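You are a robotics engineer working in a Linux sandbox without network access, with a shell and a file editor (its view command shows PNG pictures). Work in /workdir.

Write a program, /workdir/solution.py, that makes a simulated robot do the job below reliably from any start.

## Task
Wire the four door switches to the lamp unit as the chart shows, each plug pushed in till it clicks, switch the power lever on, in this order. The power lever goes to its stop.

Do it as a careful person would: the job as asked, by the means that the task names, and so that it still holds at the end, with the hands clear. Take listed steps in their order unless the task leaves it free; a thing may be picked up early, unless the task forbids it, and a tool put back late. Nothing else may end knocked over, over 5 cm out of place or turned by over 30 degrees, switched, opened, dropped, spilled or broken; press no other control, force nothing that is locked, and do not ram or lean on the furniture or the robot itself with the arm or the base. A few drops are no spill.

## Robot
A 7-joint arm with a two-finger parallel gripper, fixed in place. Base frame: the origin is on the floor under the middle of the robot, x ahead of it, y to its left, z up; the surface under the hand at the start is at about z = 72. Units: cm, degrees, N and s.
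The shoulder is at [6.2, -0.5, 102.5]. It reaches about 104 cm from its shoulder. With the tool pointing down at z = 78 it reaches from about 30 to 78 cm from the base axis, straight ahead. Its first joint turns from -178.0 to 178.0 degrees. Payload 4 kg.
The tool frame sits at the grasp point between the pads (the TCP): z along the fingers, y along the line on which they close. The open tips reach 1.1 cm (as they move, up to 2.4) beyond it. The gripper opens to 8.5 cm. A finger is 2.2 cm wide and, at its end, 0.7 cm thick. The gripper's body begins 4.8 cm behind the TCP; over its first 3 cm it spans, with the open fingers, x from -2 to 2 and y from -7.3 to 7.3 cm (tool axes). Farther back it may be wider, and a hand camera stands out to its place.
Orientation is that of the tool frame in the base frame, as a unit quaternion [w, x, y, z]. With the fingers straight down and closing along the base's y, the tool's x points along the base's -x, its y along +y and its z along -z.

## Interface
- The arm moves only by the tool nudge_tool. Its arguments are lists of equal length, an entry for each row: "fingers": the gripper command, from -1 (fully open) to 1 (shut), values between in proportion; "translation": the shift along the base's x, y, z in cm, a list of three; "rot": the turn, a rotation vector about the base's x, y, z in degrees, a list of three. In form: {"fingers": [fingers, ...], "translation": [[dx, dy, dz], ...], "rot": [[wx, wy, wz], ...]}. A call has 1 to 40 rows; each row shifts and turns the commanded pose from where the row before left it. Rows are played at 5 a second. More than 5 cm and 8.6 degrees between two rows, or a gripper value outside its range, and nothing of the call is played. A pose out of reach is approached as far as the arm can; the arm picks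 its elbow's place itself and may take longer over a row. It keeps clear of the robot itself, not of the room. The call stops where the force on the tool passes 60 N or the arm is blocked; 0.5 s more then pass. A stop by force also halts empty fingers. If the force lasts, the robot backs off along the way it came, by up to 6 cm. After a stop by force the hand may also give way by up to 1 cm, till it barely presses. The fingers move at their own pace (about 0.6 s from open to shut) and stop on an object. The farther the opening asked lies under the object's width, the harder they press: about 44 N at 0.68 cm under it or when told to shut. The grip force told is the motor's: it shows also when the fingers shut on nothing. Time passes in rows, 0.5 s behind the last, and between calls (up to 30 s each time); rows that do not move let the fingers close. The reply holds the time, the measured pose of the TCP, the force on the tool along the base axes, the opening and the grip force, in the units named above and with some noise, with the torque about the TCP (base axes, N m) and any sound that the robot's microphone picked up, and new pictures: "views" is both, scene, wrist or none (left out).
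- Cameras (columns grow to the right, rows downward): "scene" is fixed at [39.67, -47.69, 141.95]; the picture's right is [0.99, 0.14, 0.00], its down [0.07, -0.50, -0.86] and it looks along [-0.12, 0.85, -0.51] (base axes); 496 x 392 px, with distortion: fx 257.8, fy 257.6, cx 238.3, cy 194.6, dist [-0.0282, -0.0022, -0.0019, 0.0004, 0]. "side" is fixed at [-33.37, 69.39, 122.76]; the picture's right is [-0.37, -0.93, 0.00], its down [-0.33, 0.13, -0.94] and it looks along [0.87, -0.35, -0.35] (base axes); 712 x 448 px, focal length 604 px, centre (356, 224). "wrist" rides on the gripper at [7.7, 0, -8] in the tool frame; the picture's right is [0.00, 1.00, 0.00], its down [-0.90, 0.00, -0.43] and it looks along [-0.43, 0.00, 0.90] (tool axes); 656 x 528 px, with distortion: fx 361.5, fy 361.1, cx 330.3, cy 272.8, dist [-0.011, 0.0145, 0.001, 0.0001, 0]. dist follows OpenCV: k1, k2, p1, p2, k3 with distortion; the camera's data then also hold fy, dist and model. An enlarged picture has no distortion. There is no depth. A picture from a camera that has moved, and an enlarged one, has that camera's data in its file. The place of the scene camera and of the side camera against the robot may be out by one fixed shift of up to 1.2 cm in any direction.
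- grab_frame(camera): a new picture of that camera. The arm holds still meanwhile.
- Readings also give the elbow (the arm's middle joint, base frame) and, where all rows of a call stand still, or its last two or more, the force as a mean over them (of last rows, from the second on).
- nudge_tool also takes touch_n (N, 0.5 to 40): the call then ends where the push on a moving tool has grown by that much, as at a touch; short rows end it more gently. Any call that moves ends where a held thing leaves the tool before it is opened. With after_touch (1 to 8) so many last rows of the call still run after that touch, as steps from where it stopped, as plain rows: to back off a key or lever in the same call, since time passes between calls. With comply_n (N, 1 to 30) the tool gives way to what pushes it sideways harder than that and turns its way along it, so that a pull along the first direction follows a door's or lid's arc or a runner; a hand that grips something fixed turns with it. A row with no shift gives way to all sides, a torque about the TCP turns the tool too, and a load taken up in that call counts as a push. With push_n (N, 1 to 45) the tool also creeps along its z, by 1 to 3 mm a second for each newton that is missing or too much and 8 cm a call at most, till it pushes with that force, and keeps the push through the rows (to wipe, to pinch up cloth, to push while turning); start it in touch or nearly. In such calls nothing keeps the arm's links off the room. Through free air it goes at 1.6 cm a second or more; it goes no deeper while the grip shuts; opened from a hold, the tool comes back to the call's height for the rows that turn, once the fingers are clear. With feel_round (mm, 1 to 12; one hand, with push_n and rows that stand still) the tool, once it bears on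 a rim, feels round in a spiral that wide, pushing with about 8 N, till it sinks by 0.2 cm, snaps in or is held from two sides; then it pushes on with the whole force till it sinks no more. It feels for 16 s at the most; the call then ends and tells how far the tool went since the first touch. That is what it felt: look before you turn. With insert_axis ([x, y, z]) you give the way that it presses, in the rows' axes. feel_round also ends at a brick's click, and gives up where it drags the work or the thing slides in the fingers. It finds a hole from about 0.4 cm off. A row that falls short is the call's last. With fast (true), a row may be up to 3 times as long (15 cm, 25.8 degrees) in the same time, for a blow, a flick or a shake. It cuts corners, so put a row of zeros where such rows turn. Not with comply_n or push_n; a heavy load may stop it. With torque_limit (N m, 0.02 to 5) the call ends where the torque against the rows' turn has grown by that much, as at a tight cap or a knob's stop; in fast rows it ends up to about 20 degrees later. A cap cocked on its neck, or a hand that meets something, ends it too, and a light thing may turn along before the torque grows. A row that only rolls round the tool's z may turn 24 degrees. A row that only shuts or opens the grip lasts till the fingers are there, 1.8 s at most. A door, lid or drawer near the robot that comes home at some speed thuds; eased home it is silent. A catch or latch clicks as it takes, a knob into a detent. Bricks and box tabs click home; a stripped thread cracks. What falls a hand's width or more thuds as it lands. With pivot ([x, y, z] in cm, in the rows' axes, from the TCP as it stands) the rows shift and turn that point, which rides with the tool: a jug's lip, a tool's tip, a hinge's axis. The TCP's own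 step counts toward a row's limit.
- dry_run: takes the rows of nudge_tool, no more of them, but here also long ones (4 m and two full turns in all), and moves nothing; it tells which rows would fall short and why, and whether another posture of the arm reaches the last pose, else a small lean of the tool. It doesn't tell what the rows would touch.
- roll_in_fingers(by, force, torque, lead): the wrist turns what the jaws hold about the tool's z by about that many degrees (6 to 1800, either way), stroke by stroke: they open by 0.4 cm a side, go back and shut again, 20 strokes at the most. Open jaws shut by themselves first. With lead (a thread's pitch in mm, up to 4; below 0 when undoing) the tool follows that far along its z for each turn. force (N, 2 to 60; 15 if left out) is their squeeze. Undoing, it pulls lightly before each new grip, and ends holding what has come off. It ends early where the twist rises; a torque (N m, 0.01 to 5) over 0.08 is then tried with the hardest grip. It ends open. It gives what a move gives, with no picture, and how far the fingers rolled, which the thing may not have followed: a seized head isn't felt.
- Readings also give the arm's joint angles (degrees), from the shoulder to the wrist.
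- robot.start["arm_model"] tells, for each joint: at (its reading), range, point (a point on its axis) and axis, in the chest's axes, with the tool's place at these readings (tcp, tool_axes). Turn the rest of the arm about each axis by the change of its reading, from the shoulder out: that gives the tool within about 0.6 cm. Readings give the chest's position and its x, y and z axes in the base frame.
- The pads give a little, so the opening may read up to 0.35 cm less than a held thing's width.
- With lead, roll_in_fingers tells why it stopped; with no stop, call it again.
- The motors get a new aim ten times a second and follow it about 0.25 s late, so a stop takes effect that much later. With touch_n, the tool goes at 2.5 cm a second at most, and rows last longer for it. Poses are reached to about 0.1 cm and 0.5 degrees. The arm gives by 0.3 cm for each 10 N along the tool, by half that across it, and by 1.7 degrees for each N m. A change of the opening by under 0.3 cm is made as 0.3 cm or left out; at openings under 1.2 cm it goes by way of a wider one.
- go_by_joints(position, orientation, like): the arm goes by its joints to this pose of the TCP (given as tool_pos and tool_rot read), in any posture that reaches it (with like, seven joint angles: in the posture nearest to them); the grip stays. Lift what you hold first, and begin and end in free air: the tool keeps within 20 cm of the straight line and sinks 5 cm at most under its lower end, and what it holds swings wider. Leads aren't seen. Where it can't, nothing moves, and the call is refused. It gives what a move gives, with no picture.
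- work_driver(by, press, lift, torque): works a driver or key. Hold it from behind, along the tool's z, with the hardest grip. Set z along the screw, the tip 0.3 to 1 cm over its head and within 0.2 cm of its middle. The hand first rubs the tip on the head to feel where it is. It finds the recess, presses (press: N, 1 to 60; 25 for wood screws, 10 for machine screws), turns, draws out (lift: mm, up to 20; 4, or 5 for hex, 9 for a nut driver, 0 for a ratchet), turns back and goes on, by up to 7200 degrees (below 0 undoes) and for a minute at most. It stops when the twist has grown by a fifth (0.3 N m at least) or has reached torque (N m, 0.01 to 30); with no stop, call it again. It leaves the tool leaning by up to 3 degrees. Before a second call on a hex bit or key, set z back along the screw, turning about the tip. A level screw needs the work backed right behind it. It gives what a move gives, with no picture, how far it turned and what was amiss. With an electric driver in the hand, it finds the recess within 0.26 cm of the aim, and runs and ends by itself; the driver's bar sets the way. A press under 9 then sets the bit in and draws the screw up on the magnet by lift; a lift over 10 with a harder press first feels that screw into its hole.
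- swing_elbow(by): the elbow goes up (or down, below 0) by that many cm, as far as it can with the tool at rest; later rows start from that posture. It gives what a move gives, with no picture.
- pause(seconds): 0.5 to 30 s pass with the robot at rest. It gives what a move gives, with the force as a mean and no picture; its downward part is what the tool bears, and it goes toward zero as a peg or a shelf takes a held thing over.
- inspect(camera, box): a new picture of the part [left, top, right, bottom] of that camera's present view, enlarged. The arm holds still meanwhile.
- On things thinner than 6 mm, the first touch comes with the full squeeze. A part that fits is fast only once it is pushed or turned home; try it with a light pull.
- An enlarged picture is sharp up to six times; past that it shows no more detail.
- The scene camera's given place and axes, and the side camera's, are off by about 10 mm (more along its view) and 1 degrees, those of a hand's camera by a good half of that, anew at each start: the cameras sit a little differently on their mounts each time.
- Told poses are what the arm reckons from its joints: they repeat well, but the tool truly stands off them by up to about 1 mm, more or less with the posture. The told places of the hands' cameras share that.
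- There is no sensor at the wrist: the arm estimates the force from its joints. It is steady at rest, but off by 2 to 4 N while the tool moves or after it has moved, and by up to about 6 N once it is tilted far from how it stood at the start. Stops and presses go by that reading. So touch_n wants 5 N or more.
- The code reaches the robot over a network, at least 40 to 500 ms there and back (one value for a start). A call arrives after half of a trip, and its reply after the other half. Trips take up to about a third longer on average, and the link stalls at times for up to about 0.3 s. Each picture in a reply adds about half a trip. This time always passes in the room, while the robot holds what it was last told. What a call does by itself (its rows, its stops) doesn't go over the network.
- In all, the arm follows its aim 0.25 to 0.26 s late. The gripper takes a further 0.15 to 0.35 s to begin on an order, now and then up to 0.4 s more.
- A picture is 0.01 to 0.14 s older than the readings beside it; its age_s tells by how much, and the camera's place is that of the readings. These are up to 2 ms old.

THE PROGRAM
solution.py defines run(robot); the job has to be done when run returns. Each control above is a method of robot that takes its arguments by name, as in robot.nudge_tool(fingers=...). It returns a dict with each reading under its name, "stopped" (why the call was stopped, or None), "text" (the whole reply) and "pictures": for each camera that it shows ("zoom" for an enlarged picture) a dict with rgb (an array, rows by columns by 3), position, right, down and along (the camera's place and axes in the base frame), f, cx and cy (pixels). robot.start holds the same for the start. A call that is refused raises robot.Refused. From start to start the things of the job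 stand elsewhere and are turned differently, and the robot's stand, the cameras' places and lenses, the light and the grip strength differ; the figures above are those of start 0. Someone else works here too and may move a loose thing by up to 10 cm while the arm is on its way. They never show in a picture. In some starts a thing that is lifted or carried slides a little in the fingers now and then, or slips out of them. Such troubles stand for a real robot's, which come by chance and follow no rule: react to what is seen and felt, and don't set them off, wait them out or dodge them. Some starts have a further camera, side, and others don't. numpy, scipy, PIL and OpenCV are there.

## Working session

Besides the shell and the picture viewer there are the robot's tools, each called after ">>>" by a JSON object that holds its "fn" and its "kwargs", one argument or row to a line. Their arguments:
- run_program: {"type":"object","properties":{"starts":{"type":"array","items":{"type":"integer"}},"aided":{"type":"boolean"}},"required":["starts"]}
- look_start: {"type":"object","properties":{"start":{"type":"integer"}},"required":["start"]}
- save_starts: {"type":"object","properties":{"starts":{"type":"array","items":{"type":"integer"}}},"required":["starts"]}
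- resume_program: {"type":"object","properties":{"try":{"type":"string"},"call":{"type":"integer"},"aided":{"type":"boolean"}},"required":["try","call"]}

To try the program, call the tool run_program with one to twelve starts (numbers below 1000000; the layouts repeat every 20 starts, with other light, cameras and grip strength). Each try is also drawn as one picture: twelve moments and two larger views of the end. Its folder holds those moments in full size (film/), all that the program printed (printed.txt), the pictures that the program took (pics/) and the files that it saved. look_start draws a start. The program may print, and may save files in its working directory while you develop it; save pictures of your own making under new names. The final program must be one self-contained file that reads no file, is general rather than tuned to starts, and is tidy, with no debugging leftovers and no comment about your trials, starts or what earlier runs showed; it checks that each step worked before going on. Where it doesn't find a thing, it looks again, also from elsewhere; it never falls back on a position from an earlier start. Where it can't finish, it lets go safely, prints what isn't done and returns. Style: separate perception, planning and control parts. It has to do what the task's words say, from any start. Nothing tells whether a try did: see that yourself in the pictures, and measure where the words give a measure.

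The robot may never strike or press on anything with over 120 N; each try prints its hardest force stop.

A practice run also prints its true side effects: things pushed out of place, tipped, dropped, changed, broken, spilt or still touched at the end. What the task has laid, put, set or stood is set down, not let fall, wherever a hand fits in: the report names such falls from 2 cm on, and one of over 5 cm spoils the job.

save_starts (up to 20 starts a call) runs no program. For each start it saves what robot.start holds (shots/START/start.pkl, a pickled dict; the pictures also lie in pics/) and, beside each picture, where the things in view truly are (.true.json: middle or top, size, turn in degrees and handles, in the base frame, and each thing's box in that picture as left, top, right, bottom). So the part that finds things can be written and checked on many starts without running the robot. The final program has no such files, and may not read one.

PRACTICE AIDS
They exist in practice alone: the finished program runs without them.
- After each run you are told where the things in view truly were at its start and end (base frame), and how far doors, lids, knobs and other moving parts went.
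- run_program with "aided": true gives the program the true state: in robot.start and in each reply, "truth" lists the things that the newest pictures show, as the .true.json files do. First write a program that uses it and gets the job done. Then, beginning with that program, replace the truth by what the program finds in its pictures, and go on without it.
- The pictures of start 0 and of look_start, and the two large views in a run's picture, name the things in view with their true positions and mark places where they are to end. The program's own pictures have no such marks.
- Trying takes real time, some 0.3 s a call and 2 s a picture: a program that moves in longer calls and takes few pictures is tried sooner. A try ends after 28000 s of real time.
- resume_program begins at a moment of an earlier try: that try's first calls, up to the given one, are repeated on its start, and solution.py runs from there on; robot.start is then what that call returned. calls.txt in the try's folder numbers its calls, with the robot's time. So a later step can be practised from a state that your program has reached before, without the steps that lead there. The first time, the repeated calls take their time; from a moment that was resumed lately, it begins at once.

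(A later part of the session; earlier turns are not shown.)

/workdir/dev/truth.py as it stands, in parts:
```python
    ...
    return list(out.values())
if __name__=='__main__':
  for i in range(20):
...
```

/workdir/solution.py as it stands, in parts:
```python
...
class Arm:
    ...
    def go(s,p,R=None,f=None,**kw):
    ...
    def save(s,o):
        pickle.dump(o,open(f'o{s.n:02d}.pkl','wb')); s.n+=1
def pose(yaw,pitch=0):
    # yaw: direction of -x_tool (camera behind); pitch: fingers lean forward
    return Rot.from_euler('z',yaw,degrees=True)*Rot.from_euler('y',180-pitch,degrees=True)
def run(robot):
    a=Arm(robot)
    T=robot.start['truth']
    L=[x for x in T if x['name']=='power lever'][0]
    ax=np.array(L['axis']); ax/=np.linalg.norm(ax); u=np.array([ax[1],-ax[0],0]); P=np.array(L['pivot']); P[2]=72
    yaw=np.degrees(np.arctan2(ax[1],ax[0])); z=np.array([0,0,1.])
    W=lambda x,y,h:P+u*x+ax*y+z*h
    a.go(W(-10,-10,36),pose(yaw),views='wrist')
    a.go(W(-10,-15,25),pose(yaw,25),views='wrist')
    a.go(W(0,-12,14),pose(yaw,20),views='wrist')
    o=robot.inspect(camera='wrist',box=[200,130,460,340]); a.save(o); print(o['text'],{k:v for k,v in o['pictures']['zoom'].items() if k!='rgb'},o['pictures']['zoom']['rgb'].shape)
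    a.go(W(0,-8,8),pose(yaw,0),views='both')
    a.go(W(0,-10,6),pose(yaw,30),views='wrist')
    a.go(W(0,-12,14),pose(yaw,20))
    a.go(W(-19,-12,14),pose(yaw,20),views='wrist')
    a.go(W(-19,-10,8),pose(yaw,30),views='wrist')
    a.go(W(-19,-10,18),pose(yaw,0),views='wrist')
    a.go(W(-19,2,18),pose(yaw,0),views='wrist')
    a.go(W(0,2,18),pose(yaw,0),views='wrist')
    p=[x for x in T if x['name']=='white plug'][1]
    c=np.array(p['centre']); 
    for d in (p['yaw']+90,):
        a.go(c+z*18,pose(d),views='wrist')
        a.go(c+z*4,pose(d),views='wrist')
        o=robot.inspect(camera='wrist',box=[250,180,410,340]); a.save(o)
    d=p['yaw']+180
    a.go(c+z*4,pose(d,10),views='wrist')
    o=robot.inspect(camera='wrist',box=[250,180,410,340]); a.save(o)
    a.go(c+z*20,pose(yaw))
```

>>> {"fn": "run_program", "kwargs": {
  "starts": [0],
  "aided": true
}}

```text
start 0: the program ran to its end; ended at 40 s after 18 calls; force stops 0; side effects: none; picture: runs/002_start0/film.png
truly, at the start (base frame, cm): green test lead middle [64.9, 34.7, 72.2]; green plug middle [64.3, 46.6, 72.6], turned -9.0 degrees; green plug middle [68.9, 45.9, 72.6], turned -9.0 degrees; red test lead middle [38.9, 42.1, 72.2]; red plug middle [29.3, 49.2, 72.6], turned 52.0 degrees; red plug middle [30.6, 50.3, 72.6], turned 52.0 degrees; white test lead middle [34.1, 35.9, 72.2]; white plug middle [45.7, 33.1, 72.6], turned -121.0 degrees; white plug middle [43.6, 28.5, 72.6], turned -114.0 degrees; yellow test lead middle [35.8, 63.6, 72.3]; yellow plug middle [43.0, 68.2, 72.6], turned -29.0 degrees; yellow plug middle [47.0, 66.0, 72.6], turned -29.0 degrees; power lever middle [50.6, 37.4, 81.1], turned to -22.0 degrees (shut -22.0, open 22.0)
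truly, at the end (base frame, cm): green test lead middle [64.9, 34.7, 72.2]; green plug middle [64.3, 46.6, 72.6], turned -9.0 degrees; green plug middle [68.9, 45.9, 72.6], turned -9.0 degrees; red test lead middle [38.9, 42.1, 72.2]; red plug middle [29.3, 49.2, 72.6], turned 52.0 degrees; red plug middle [30.6, 50.3, 72.6], turned 52.0 degrees; white test lead middle [34.1, 35.9, 72.2]; white plug middle [45.7, 33.1, 72.6], turned -121.0 degrees; white plug middle [43.6, 28.5, 72.6], turned -114.0 degrees; yellow test lead middle [35.8, 63.6, 72.3]; yellow plug middle [43.0, 68.2, 72.6], turned -29.0 degrees; yellow plug middle [47.0, 66.0, 72.6], turned -29.0 degrees; power lever middle [50.6, 37.4, 81.1], turned to -22.0 degrees (shut -22.0, open 22.0); scrap tray middle [67.9, 17.0, 74.0], turned -45.0 degrees
truly, parts that move: power lever turns from -22 (shut) to 22 (open) degrees: -22 at the start, -22 to -22 on the way, -22 at the end
.06]
grip_width: 8.53
grasp_force: 0.1
joint angles: [77.3, 54.5, 49.4, 60.0, 141.3, -80.5, 9.6]
elbow: [14.28, 33.5, 126.49]
joints allow a turn about the tool's z of: [190.0, -180.0]
chest position: [-0.02, -0.01, 102.47]
chest axes: [[1.0, 0.0, 0.0], [0.0, 1.0, 0.0], [0.0, 0.0, 1.0]]
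go [52.51 38.31 90.  ] 1.0 t: 27.6
tool_pos: [52.54, 38.42, 90.0]
tool_rot: [0.0, -0.384, 0.923, 0.003]
ft_force: [0.0, -0.2, 0.6]
moment: [0.17, 0.07, -0.03]
grip_width: 8.53
grasp_force: 0.2
joint angles: [60.3, 52.5, 48.5, 63.8, 142.3, -78.3, 28.4]
elbow: [23.41, 28.9, 127.71]
joints allow a turn about the tool's z of: [210.0, -160.0]
chest position: [-0.02, -0.01, 102.47]
chest axes: [[1.0, 0.0, 0.0], [0.0, 1.0, 0.0], [0.0, 0.0, 1.0]]
go [43.6 28.5 90.6] 1.3 t: 30.6
tool_pos: [43.64, 28.6, 90.73]
tool_rot: [-0.002, 0.209, 0.978, 0.001]
ft_force: [-0.8, -0.6, 1.5]
moment: [0.3, -0.06, 0.01]
grip_width: 8.53
grasp_force: 0.0
joint angles: [76.5, 44.9, 69.1, 94.9, 135.9, -72.0, -22.2]
elbow: [14.0, 29.08, 131.91]
joints allow a turn about the tool's z of: [170.0, -230.0]
chest position: [-0.02, -0.01, 102.47]
chest axes: [[1.0, 0.0, 0.0], [0.0, 1.0, 0.0], [0.0, 0.0, 1.0]]
go [43.6 28.5 76.6] 0.9 t: 32.6
tool_pos: [43.65, 28.49, 76.64]
tool_rot: [0.001, 0.209, 0.978, -0.001]
ft_force: [-0.1, -0.4, 1.1]
moment: [0.1, 0.02, -0.1]
grip_width: 8.53
grasp_force: 0.0
joint angles: [71.5, 56.6, 58.3, 102.2, 122.2, -56.9, -12.9]
elbow: [18.0, 33.29, 125.2]
joints allow a turn about the tool's z of: [170.0, -230.0]
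chest position: [-0.02, -0.01, 102.47]
chest axes: [[1.0, 0.0, 0.0], [0.0, 1.0, 0.0], [0.0, 0.0, 1.0]]
go [43.6 28.5 76.6] 1.3 t: 37.0
tool_pos: [43.59, 28.51, 76.67]
tool_rot: [0.072, -0.544, 0.835, 0.047]
ft_force: [0.0, -0.2, 0.3]
moment: [0.09, 0.05, -0.13]
grip_width: 8.53
grasp_force: 0.0
joint angles: [56.0, 43.8, 33.2, 111.3, 124.1, -34.1, 82.3]
elbow: [23.0, 24.0, 132.6]
joints allow a turn about the tool's z of: [270.0, -130.0]
chest position: [-0.02, -0.01, 102.47]
chest axes: [[1.0, 0.0, 0.0], [0.0, 1.0, 0.0], [0.0, 0.0, 1.0]]
go [43.6 28.5 92.6] 0.7 t: 39.8
tool_pos: [43.68, 28.54, 92.7]
tool_rot: [0.003, -0.383, 0.924, -0.001]
ft_force: [0.1, -0.3, 0.7]
moment: [0.05, 0.1, -0.08]
grip_width: 8.53
grasp_force: 0.0
joint angles: [75.8, 41.1, 66.1, 93.5, 140.7, -71.6, 43.2]
elbow: [13.8, 26.99, 133.8]
joints allow a turn about the tool's z of: [240.0, -160.0]
chest position: [-0.02, -0.01, 102.47]
chest axes: [[1.0, 0.0, 0.0], [0.0, 1.0, 0.0], [0.0, 0.0, 1.0]]
```

```bash
cd /workdir/runs/002_start0; ls . pics film; cat calls.txt | cut -c1-200; grep -v -E "chest|elbow|grasp_force|grip_w|moment" printed.txt | head -60
```

```text
.:
calls.txt
film
film.png
o00.pkl
o01.pkl
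o02.pkl
o03.pkl
o04.pkl
o05.pkl
o06.pkl
o07.pkl
o08.pkl
o09.pkl
o10.pkl
o11.pkl
o12.pkl
o13.pkl
o14.pkl
o15.pkl
o16.pkl
o17.pkl
pics
printed.txt
solution.py

film:
00_0s.png
01_6s.png
02_6s.png
03_9s.png
04_16s.png
05_16s.png
06_23s.png
07_23s.png
08_31s.png
09_37s.png
10_37s.png
11_40s.png

pics:
000_scene.json
000_scene.png
000_side.json
000_side.png
000_wrist.json
000_wrist.png
001_wrist.json
001_wrist.png
002_wrist.json
002_wrist.png
003_wrist.json
003_wrist.png
005_zoom.json
005_zoom.png
006_scene.json
006_scene.png
006_wrist.json
006_wrist.png
007_wrist.json
007_wrist.png
010_wrist.json
010_wrist.png
011_wrist.json
011_wrist.png
012_wrist.json
012_wrist.png
014_wrist.json
014_wrist.png
015_wrist.json
015_wrist.png
016_wrist.json
016_wrist.png
018_wrist.json
018_wrist.png
019_zoom.json
019_zoom.png
020_wrist.json
020_wrist.png
022_zoom.json
022_zoom.png
1 2.1 s nudge_tool
2 4.3 s nudge_tool
3 6.4 s nudge_tool
4 7.1 s inspect
5 8.9 s nudge_tool
6 12.6 s nudge_tool
7 15.6 s nudge_tool
8 17.6 s nudge_tool
9 20.1 s nudge_tool
10 23.4 s nudge_tool
11 25.3 s nudge_tool
12 27.6 s nudge_tool
13 30.6 s nudge_tool
14 32.6 s nudge_tool
15 33.3 s inspect
16 37.0 s nudge_tool
17 37.7 s inspect
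18 39.8 s nudge_tool
go [ 36.96  36.9  108.  ] 1.2 t: 2.1
tool_pos: [36.9, 36.95, 107.98]
tool_rot: [0.002, -0.383, 0.924, -0.002]
ft_force: [-0.5, -0.8, 1.4]
joint angles: [29.8, 27.3, -35.1, 69.5, 15.6, 87.7, 162.6]
joints allow a turn about the tool's z of: [360.0, -40.0]
go [33.42 33.36 97.  ] 1.4 t: 4.3
tool_pos: [33.44, 33.41, 97.0]
tool_rot: [0.199, -0.375, 0.902, 0.083]
ft_force: [-0.4, 1.7, 1.9]
joint angles: [4.2, 14.5, -57.4, 118.9, 33.8, 32.6, 141.4]
joints allow a turn about the tool's z of: [350.0, -70.0]
go [42.61 28.41 86.  ] 1.2 t: 6.4
tool_pos: [42.61, 28.41, 85.98]
tool_rot: [0.161, -0.378, 0.909, 0.067]
ft_force: [-0.3, 0.8, 0.4]
joint angles: [5.5, 31.6, -41.3, 118.8, 51.1, 23.5, 141.0]
joints allow a turn about the tool's z of: [360.0, -50.0]
2.50 times; it has an f, cx and cy of its own {'position': array([35.49, 21.36, 90.92]), 'right': array([-0.7064,  0.7079, -0.0038]), 'down': array([0.4933, 0.496 , 0.7146]), 'along': array([ 0.5077,  0.5029, -0.6996]), 'f': 904.8, 'cx': 328.7, 'cy': 358.9, 'age_s': 0.019} (527, 656, 3)
go [45.44 31.24 80.  ] 1.4 t: 8.9
tool_pos: [45.45, 31.34, 79.95]
tool_rot: [-0.002, -0.382, 0.924, -0.001]
ft_force: [-0.9, -1.5, 0.9]
joint angles: [13.4, 51.4, -43.4, 92.0, 41.5, 54.1, 153.4]
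joints allow a turn about the tool's z of: [360.0, -40.0]
go [44.03 29.83 78.  ] 1.7 t: 12.6
tool_pos: [44.06, 29.83, 78.02]
tool_rot: [0.237, -0.37, 0.893, 0.098]
ft_force: [-1.2, 2.3, 0.1]
joint angles: [58.0, 41.7, 32.3, 129.4, 54.9, -30.0, 129.0]
joints allow a turn about the tool's z of: [360.0, -100.0]
go [42.61 28.41 86.  ] 1.0 t: 15.6
tool_pos: [42.67, 28.48, 86.05]
tool_rot: [0.162, -0.377, 0.91, 0.066]
ft_force: [-0.6, 1.4, 0.4]
joint angles: [62.5, 27.6, 36.3, 120.7, 126.4, -25.4, 59.8]
joints allow a turn about the tool's z of: [250.0, -160.0]
go [29.18 41.85 86.  ] 1.4 t: 17.6
tool_pos: [29.24, 41.91, 85.96]
tool_rot: [0.162, -0.376, 0.91, 0.064]
ft_force: [-0.3, 0.6, 0.8]
joint angles: [99.5, 32.8, 47.9, 117.3, 134.4, -25.7, 23.5]
joints allow a turn about the tool's z of: [110.0, -190.0]
go [30.59 43.26 80.  ] 1.0 t: 20.1
tool_pos: [30.64, 43.37, 80.05]
tool_rot: [0.239, -0.37, 0.892, 0.099]
ft_force: [-0.1, -0.3, 1.5]
joint angles: [63.4, 36.3, -4.9, 124.3, 122.7, 16.1, 38.0]
joints allow a turn about the tool's z of: [240.0, -190.0]
go [30.59 43.26 90.  ] 1.3 t: 23.4
tool_pos: [30.67, 43.3, 90.05]
tool_rot: [0.001, -0.384, 0.924, -0.001]
ft_force: [0.0, -0.7, 0.8]
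joint angles: [91.6, 41.5, 53.7, 90.0, 144.6, -66.8, 14.6]
joints allow a turn about the tool's z of: [210.0, -180.0]
go [39.08 51.75 90.  ] 0.9 t: 25.3
tool_pos: [39.18, 51.77, 89.93]
tool_rot: [0.0, -0.384, 0.923, -0.001]
ft_force: [-1.2, -0.6, 0.0]
joint angles: [77.3, 54.5, 49.4, 60.0, 141.3, -80.5, 9.6]
```

```bash
cd /workdir; cat > dev/mont.py <<'E'
import sys,cv2,numpy as np,os
def mont(fs,out,cols=3,h=None):
    ims=[]
    for f in fs:
        im=cv2.imread(f) if isinstance(f,str) else f.copy()
        if h: im=cv2.resize(im,(int(im.shape[1]*h/im.shape[0]),h),interpolation=cv2.INTER_AREA)
        if isinstance(f,str): cv2.putText(im,os.path.basename(f)[:-4],(5,15),0,.5,(0,0,255),1)
        ims.append(im)
    H=max(i.shape[0] for i in ims); W=max(i.shape[1] for i in ims)
    ims=[cv2.copyMakeBorder(i,0,H-i.shape[0],0,W-i.shape[1],0) for i in ims]
    while len(ims)%cols: ims.append(np.zeros_like(ims[0]))
    cv2.imwrite(out,np.vstack([np.hstack(ims[i:i+cols]) for i in range(0,len(ims),cols)]))
if __name__=='__main__':
    mont(sys.argv[4:],sys.argv[1],int(sys.argv[2]),int(sys.argv[3]) or None)
E
cd runs/002_start0/pics; python3 /workdir/dev/mont.py /workdir/dev/a.png 3 0 001_wrist.png 002_wrist.png 003_wrist.png 005_zoom.png 006_wrist.png 007_wrist.png;  python3 /workdir/dev/mont.py /workdir/dev/b.png 3 0 010_wrist.png 011_wrist.png 012_wrist.png 014_wrist.png 015_wrist.png 016_wrist.png 018_wrist.png 019_zoom.png 022_zoom.png
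```

```text
(no output)
```

View /workdir/dev/a.png

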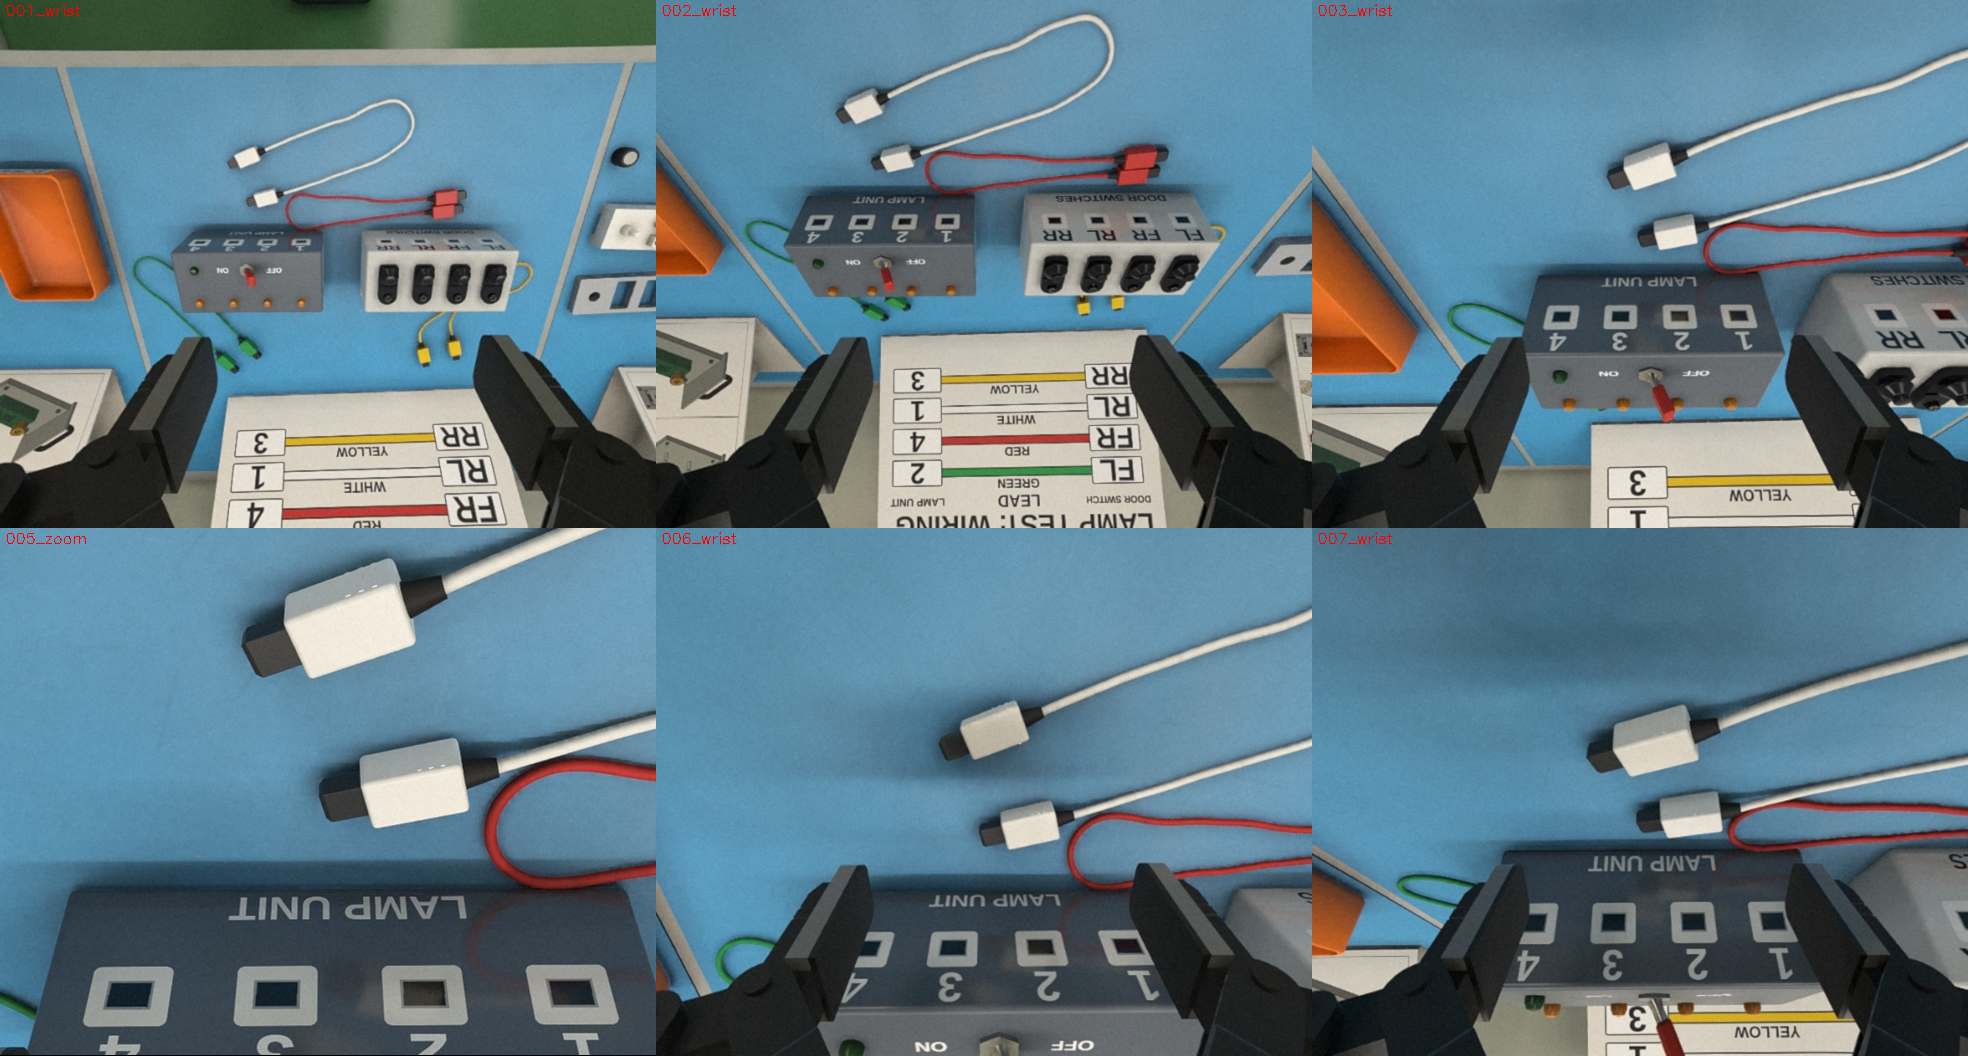

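View /workdir/dev/b.png

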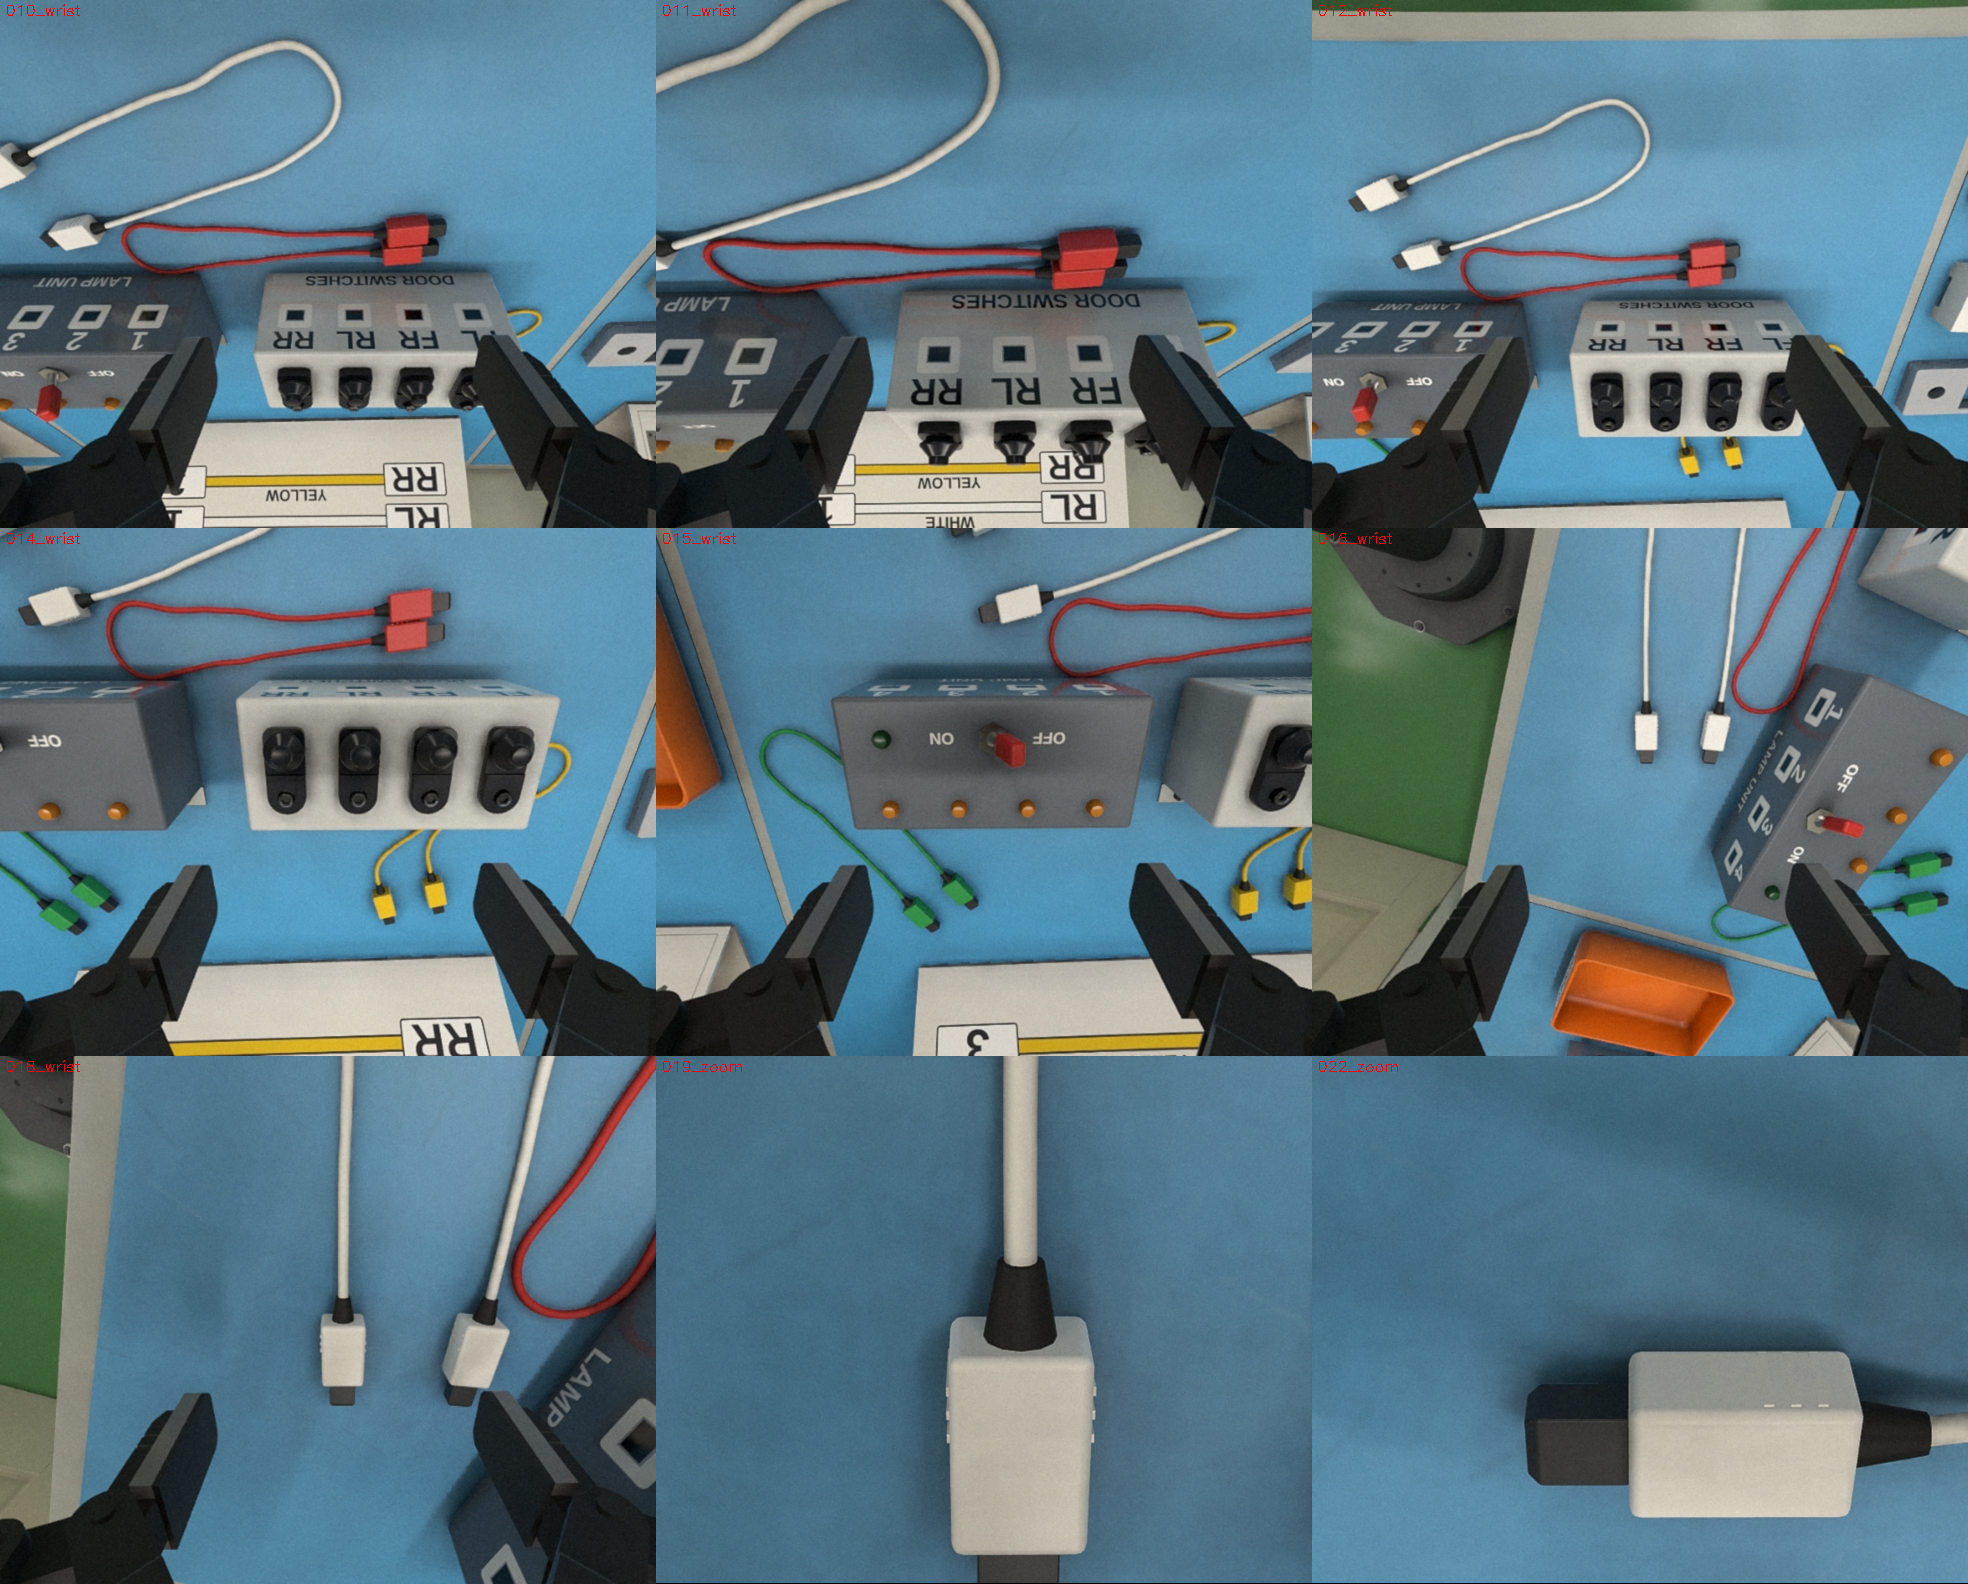

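```bash
cd /workdir; python3 - <<'E'
s=open('solution.py').read()
head=s[:s.index("    a.go(W(-10,-10,36)")]
open('dev/head.py','w').write(head)
body='''
    def zoom(pt,k,cam='wrist'):
        pic=a.last['pictures'][cam]; d=np.array(pt)-pic['position']; zz=d@pic['along']
        x=pic['cx']+pic['f']*(d@pic['right'])/zz; y=pic['cy']+pic['f']*(d@pic['down'])/zz
        H,Wd=pic['rgb'].shape[:2]; w=Wd/k/2; h=H/k/2
        x=np.clip(x,w,Wd-w); y=np.clip(y,h,H-h)
        o=robot.inspect(camera=cam,box=[int(x-w),int(y-h),int(x+w),int(y+h)]); a.save(o)
    a.go(W(-10,-10,30),pose(yaw))
    for (x,y,h,dy,pt) in [(0,-9,6,0,25),(0,-9,9,40,10),(0,-9,9,-40,10),(0,-7,12,0,-10),(0,-12,7,15,40)]:
        a.go(W(x,y,h),pose(yaw+dy,pt),views='wrist')
        zoom(W(0,-2,4.2),1.7)
        if pt in(25,10): zoom(W(1.7,-2,4.2),6)
    a.go(W(0,-9,14),pose(yaw,10))
    for (x,y,h,dy,pt) in [(-19,-9,6,0,25),(-19,-9,9,40,10),(-19,-9,9,-40,10)]:
        a.go(W(x,y,h),pose(yaw+dy,pt),views='wrist')
        zoom(W(-19,-2,5),1.7)
        if pt in(25,): zoom(W(-17.3,-2,4.2),6)
    a.go(W(-10,-10,20),pose(yaw),f=0.6)
    a.go(W(-10,-10,20),pose(yaw),f=0.6,views='both')
    o=robot.grab_frame(camera='side'); a.last=o; zoom(W(-10,-10,27),4,'side')
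    a.go(W(-10,-10,20),pose(yaw+90),f=0.6)
    o=robot.grab_frame(camera='side'); a.last=o; zoom(W(-10,-10,27),4,'side')
    for f in (1,0.8,0.6,0.4,0.2,0,-0.5):
        o=robot.nudge_tool(fingers=[f]*3,translation=[[0,0,0]]*3,rot=[[0,0,0]]*3); print('FING',f,o['grip_width'],o['grasp_force'])
    print(o.keys())
'''
open('solution.py','w').write(head+body)
E
```

```text
(no output)
```

>>> {"fn": "run_program", "kwargs": {
  "starts": [0],
  "aided": true
}}

```text
start 0: the program ran to its end; ended at 61 s after 36 calls; force stops 0; side effects: none; picture: runs/003_start0/film.png
truly, at the start (base frame, cm): green test lead middle [64.9, 34.7, 72.2]; green plug middle [64.3, 46.6, 72.6], turned -9.0 degrees; green plug middle [68.9, 45.9, 72.6], turned -9.0 degrees; red test lead middle [38.9, 42.1, 72.2]; red plug middle [29.3, 49.2, 72.6], turned 52.0 degrees; red plug middle [30.6, 50.3, 72.6], turned 52.0 degrees; white test lead middle [34.1, 35.9, 72.2]; white plug middle [45.7, 33.1, 72.6], turned -121.0 degrees; white plug middle [43.6, 28.5, 72.6], turned -114.0 degrees; yellow test lead middle [35.8, 63.6, 72.3]; yellow plug middle [43.0, 68.2, 72.6], turned -29.0 degrees; yellow plug middle [47.0, 66.0, 72.6], turned -29.0 degrees; power lever middle [50.6, 37.4, 81.1], turned to -22.0 degrees (shut -22.0, open 22.0)
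truly, at the end (base frame, cm): green test lead middle [64.9, 34.7, 72.2]; green plug middle [64.3, 46.6, 72.6], turned -9.0 degrees; green plug middle [68.9, 45.9, 72.6], turned -9.0 degrees; red test lead middle [38.9, 42.1, 72.2]; red plug middle [29.3, 49.2, 72.6], turned 52.0 degrees; red plug middle [30.6, 50.3, 72.6], turned 52.0 degrees; white test lead middle [34.1, 35.9, 72.2]; white plug middle [45.7, 33.1, 72.6], turned -121.0 degrees; white plug middle [43.6, 28.5, 72.6], turned -114.0 degrees; yellow test lead middle [35.8, 63.6, 72.3]; yellow plug middle [43.0, 68.2, 72.6], turned -29.0 degrees; yellow plug middle [47.0, 66.0, 72.6], turned -29.0 degrees; power lever middle [50.6, 37.4, 81.1], turned to -22.0 degrees (shut -22.0, open 22.0); scrap tray middle [67.9, 17.0, 74.0], turned -45.0 degrees
truly, parts that move: power lever turns from -22 (shut) to 22 (open) degrees: -22 at the start, -22 to -22 on the way, -22 at the end
82, 10.49, 117.6]
joints allow a turn about the tool's z of: [360.0, -20.0]
chest position: [-0.02, -0.01, 102.47]
chest axes: [[1.0, 0.0, 0.0], [0.0, 1.0, 0.0], [0.0, 0.0, 1.0]]
go [31.3  43.97 81.  ] 2.1 t: 36.6
tool_pos: [31.37, 43.99, 81.04]
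tool_rot: [0.088, -0.043, 0.995, 0.001]
ft_force: [-1.0, 0.8, 2.2]
moment: [-0.01, -0.09, -0.11]
grip_width: 8.53
grasp_force: 0.2
joint angles: [29.7, 60.8, -66.8, 96.7, 71.1, 70.5, 67.1]
elbow: [38.11, 17.31, 123.5]
joints allow a turn about the tool's z of: [350.0, -110.0]
chest position: [-0.02, -0.01, 102.47]
chest axes: [[1.0, 0.0, 0.0], [0.0, 1.0, 0.0], [0.0, 0.0, 1.0]]
go [36.96 36.9  92.  ] 1.0 t: 39.8
tool_pos: [36.97, 36.8, 92.03]
tool_rot: [-0.001, -0.384, 0.923, 0.003]
ft_force: [-0.1, -0.8, 0.6]
moment: [0.13, 0.09, -0.05]
grip_width: 1.73
grasp_force: 0.1
joint angles: [10.7, 59.4, -85.1, 89.0, 59.0, 86.0, 127.9]
elbow: [41.51, 5.61, 124.51]
joints allow a turn about the tool's z of: [360.0, -50.0]
chest position: [-0.02, -0.01, 102.47]
chest axes: [[1.0, 0.0, 0.0], [0.0, 1.0, 0.0], [0.0, 0.0, 1.0]]
go [36.96 36.9  92.  ] 1.2 t: 41.0
tool_pos: [36.96, 36.81, 92.02]
tool_rot: [0.0, -0.384, 0.924, 0.0]
ft_force: [0.1, -0.1, 1.2]
mean force: [0.17, -0.13, 1.19]
moment: [0.09, 0.12, -0.05]
grip_width: 1.73
grasp_force: 0.1
joint angles: [11.0, 59.2, -84.8, 88.9, 59.1, 86.2, 127.6]
elbow: [41.4, 5.8, 124.59]
joints allow a turn about the tool's z of: [360.0, -50.0]
chest position: [-0.02, -0.01, 102.47]
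chest axes: [[1.0, 0.0, 0.0], [0.0, 1.0, 0.0], [0.0, 0.0, 1.0]]
go [36.96 36.9  92.  ] 1.2 t: 46.0
tool_pos: [36.82, 36.79, 91.95]
tool_rot: [-0.001, 0.795, -0.606, 0.0]
ft_force: [0.4, -0.6, 1.6]
moment: [0.23, 0.12, -0.06]
grip_width: 1.73
grasp_force: 0.0
joint angles: [17.0, 83.5, -117.6, 89.6, 83.0, 117.4, 175.5]
elbow: [46.29, 10.79, 107.83]
out of reach, approached as far as the arm can: row 9 (row 9: joint 6, 7 at its end (1 is at the shoulder); short by 0.1 cm and 7.0 degrees)
joints allow a turn about the tool's z of: [360.0, 0.0]
chest position: [-0.02, -0.01, 102.47]
chest axes: [[1.0, 0.0, 0.0], [0.0, 1.0, 0.0], [0.0, 0.0, 1.0]]
FING 1 0.0 32.6
FING 0.8 0.79 0.0
FING 0.6 1.69 0.2
FING 0.4 2.59 0.1
FING 0.2 3.38 0.0
FING 0 4.28 0.1
FING -0.5 6.41 0.0
dict_keys(['stopped', 'text', 't', 'tool_pos', 'tool_rot', 'ft_force', 'mean force', 'moment', 'grip_width', 'grasp_force', 'joint angles', 'elbow', "joints allow a turn about the tool's z of", 'chest position', 'chest axes', 'truth', 'pictures'])
```

```bash
cd /workdir/runs/003_start0/pics; ls *.png | tr '\n' ' '; python3 /workdir/dev/mont.py /workdir/dev/a.png 4 440 $(ls *_zoom.png | head -14)
```

```text
000_scene.png 000_side.png 000_wrist.png 002_wrist.png 003_zoom.png 005_zoom.png 006_wrist.png 007_zoom.png 009_zoom.png 010_wrist.png 011_zoom.png 012_zoom.png 014_wrist.png 015_zoom.png 016_wrist.png 018_zoom.png 020_wrist.png 022_zoom.png 023_zoom.png 024_wrist.png 025_zoom.png 026_wrist.png 028_zoom.png 030_scene.png 030_wrist.png 031_side.png 032_zoom.png 035_side.png 036_zoom.png 
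```

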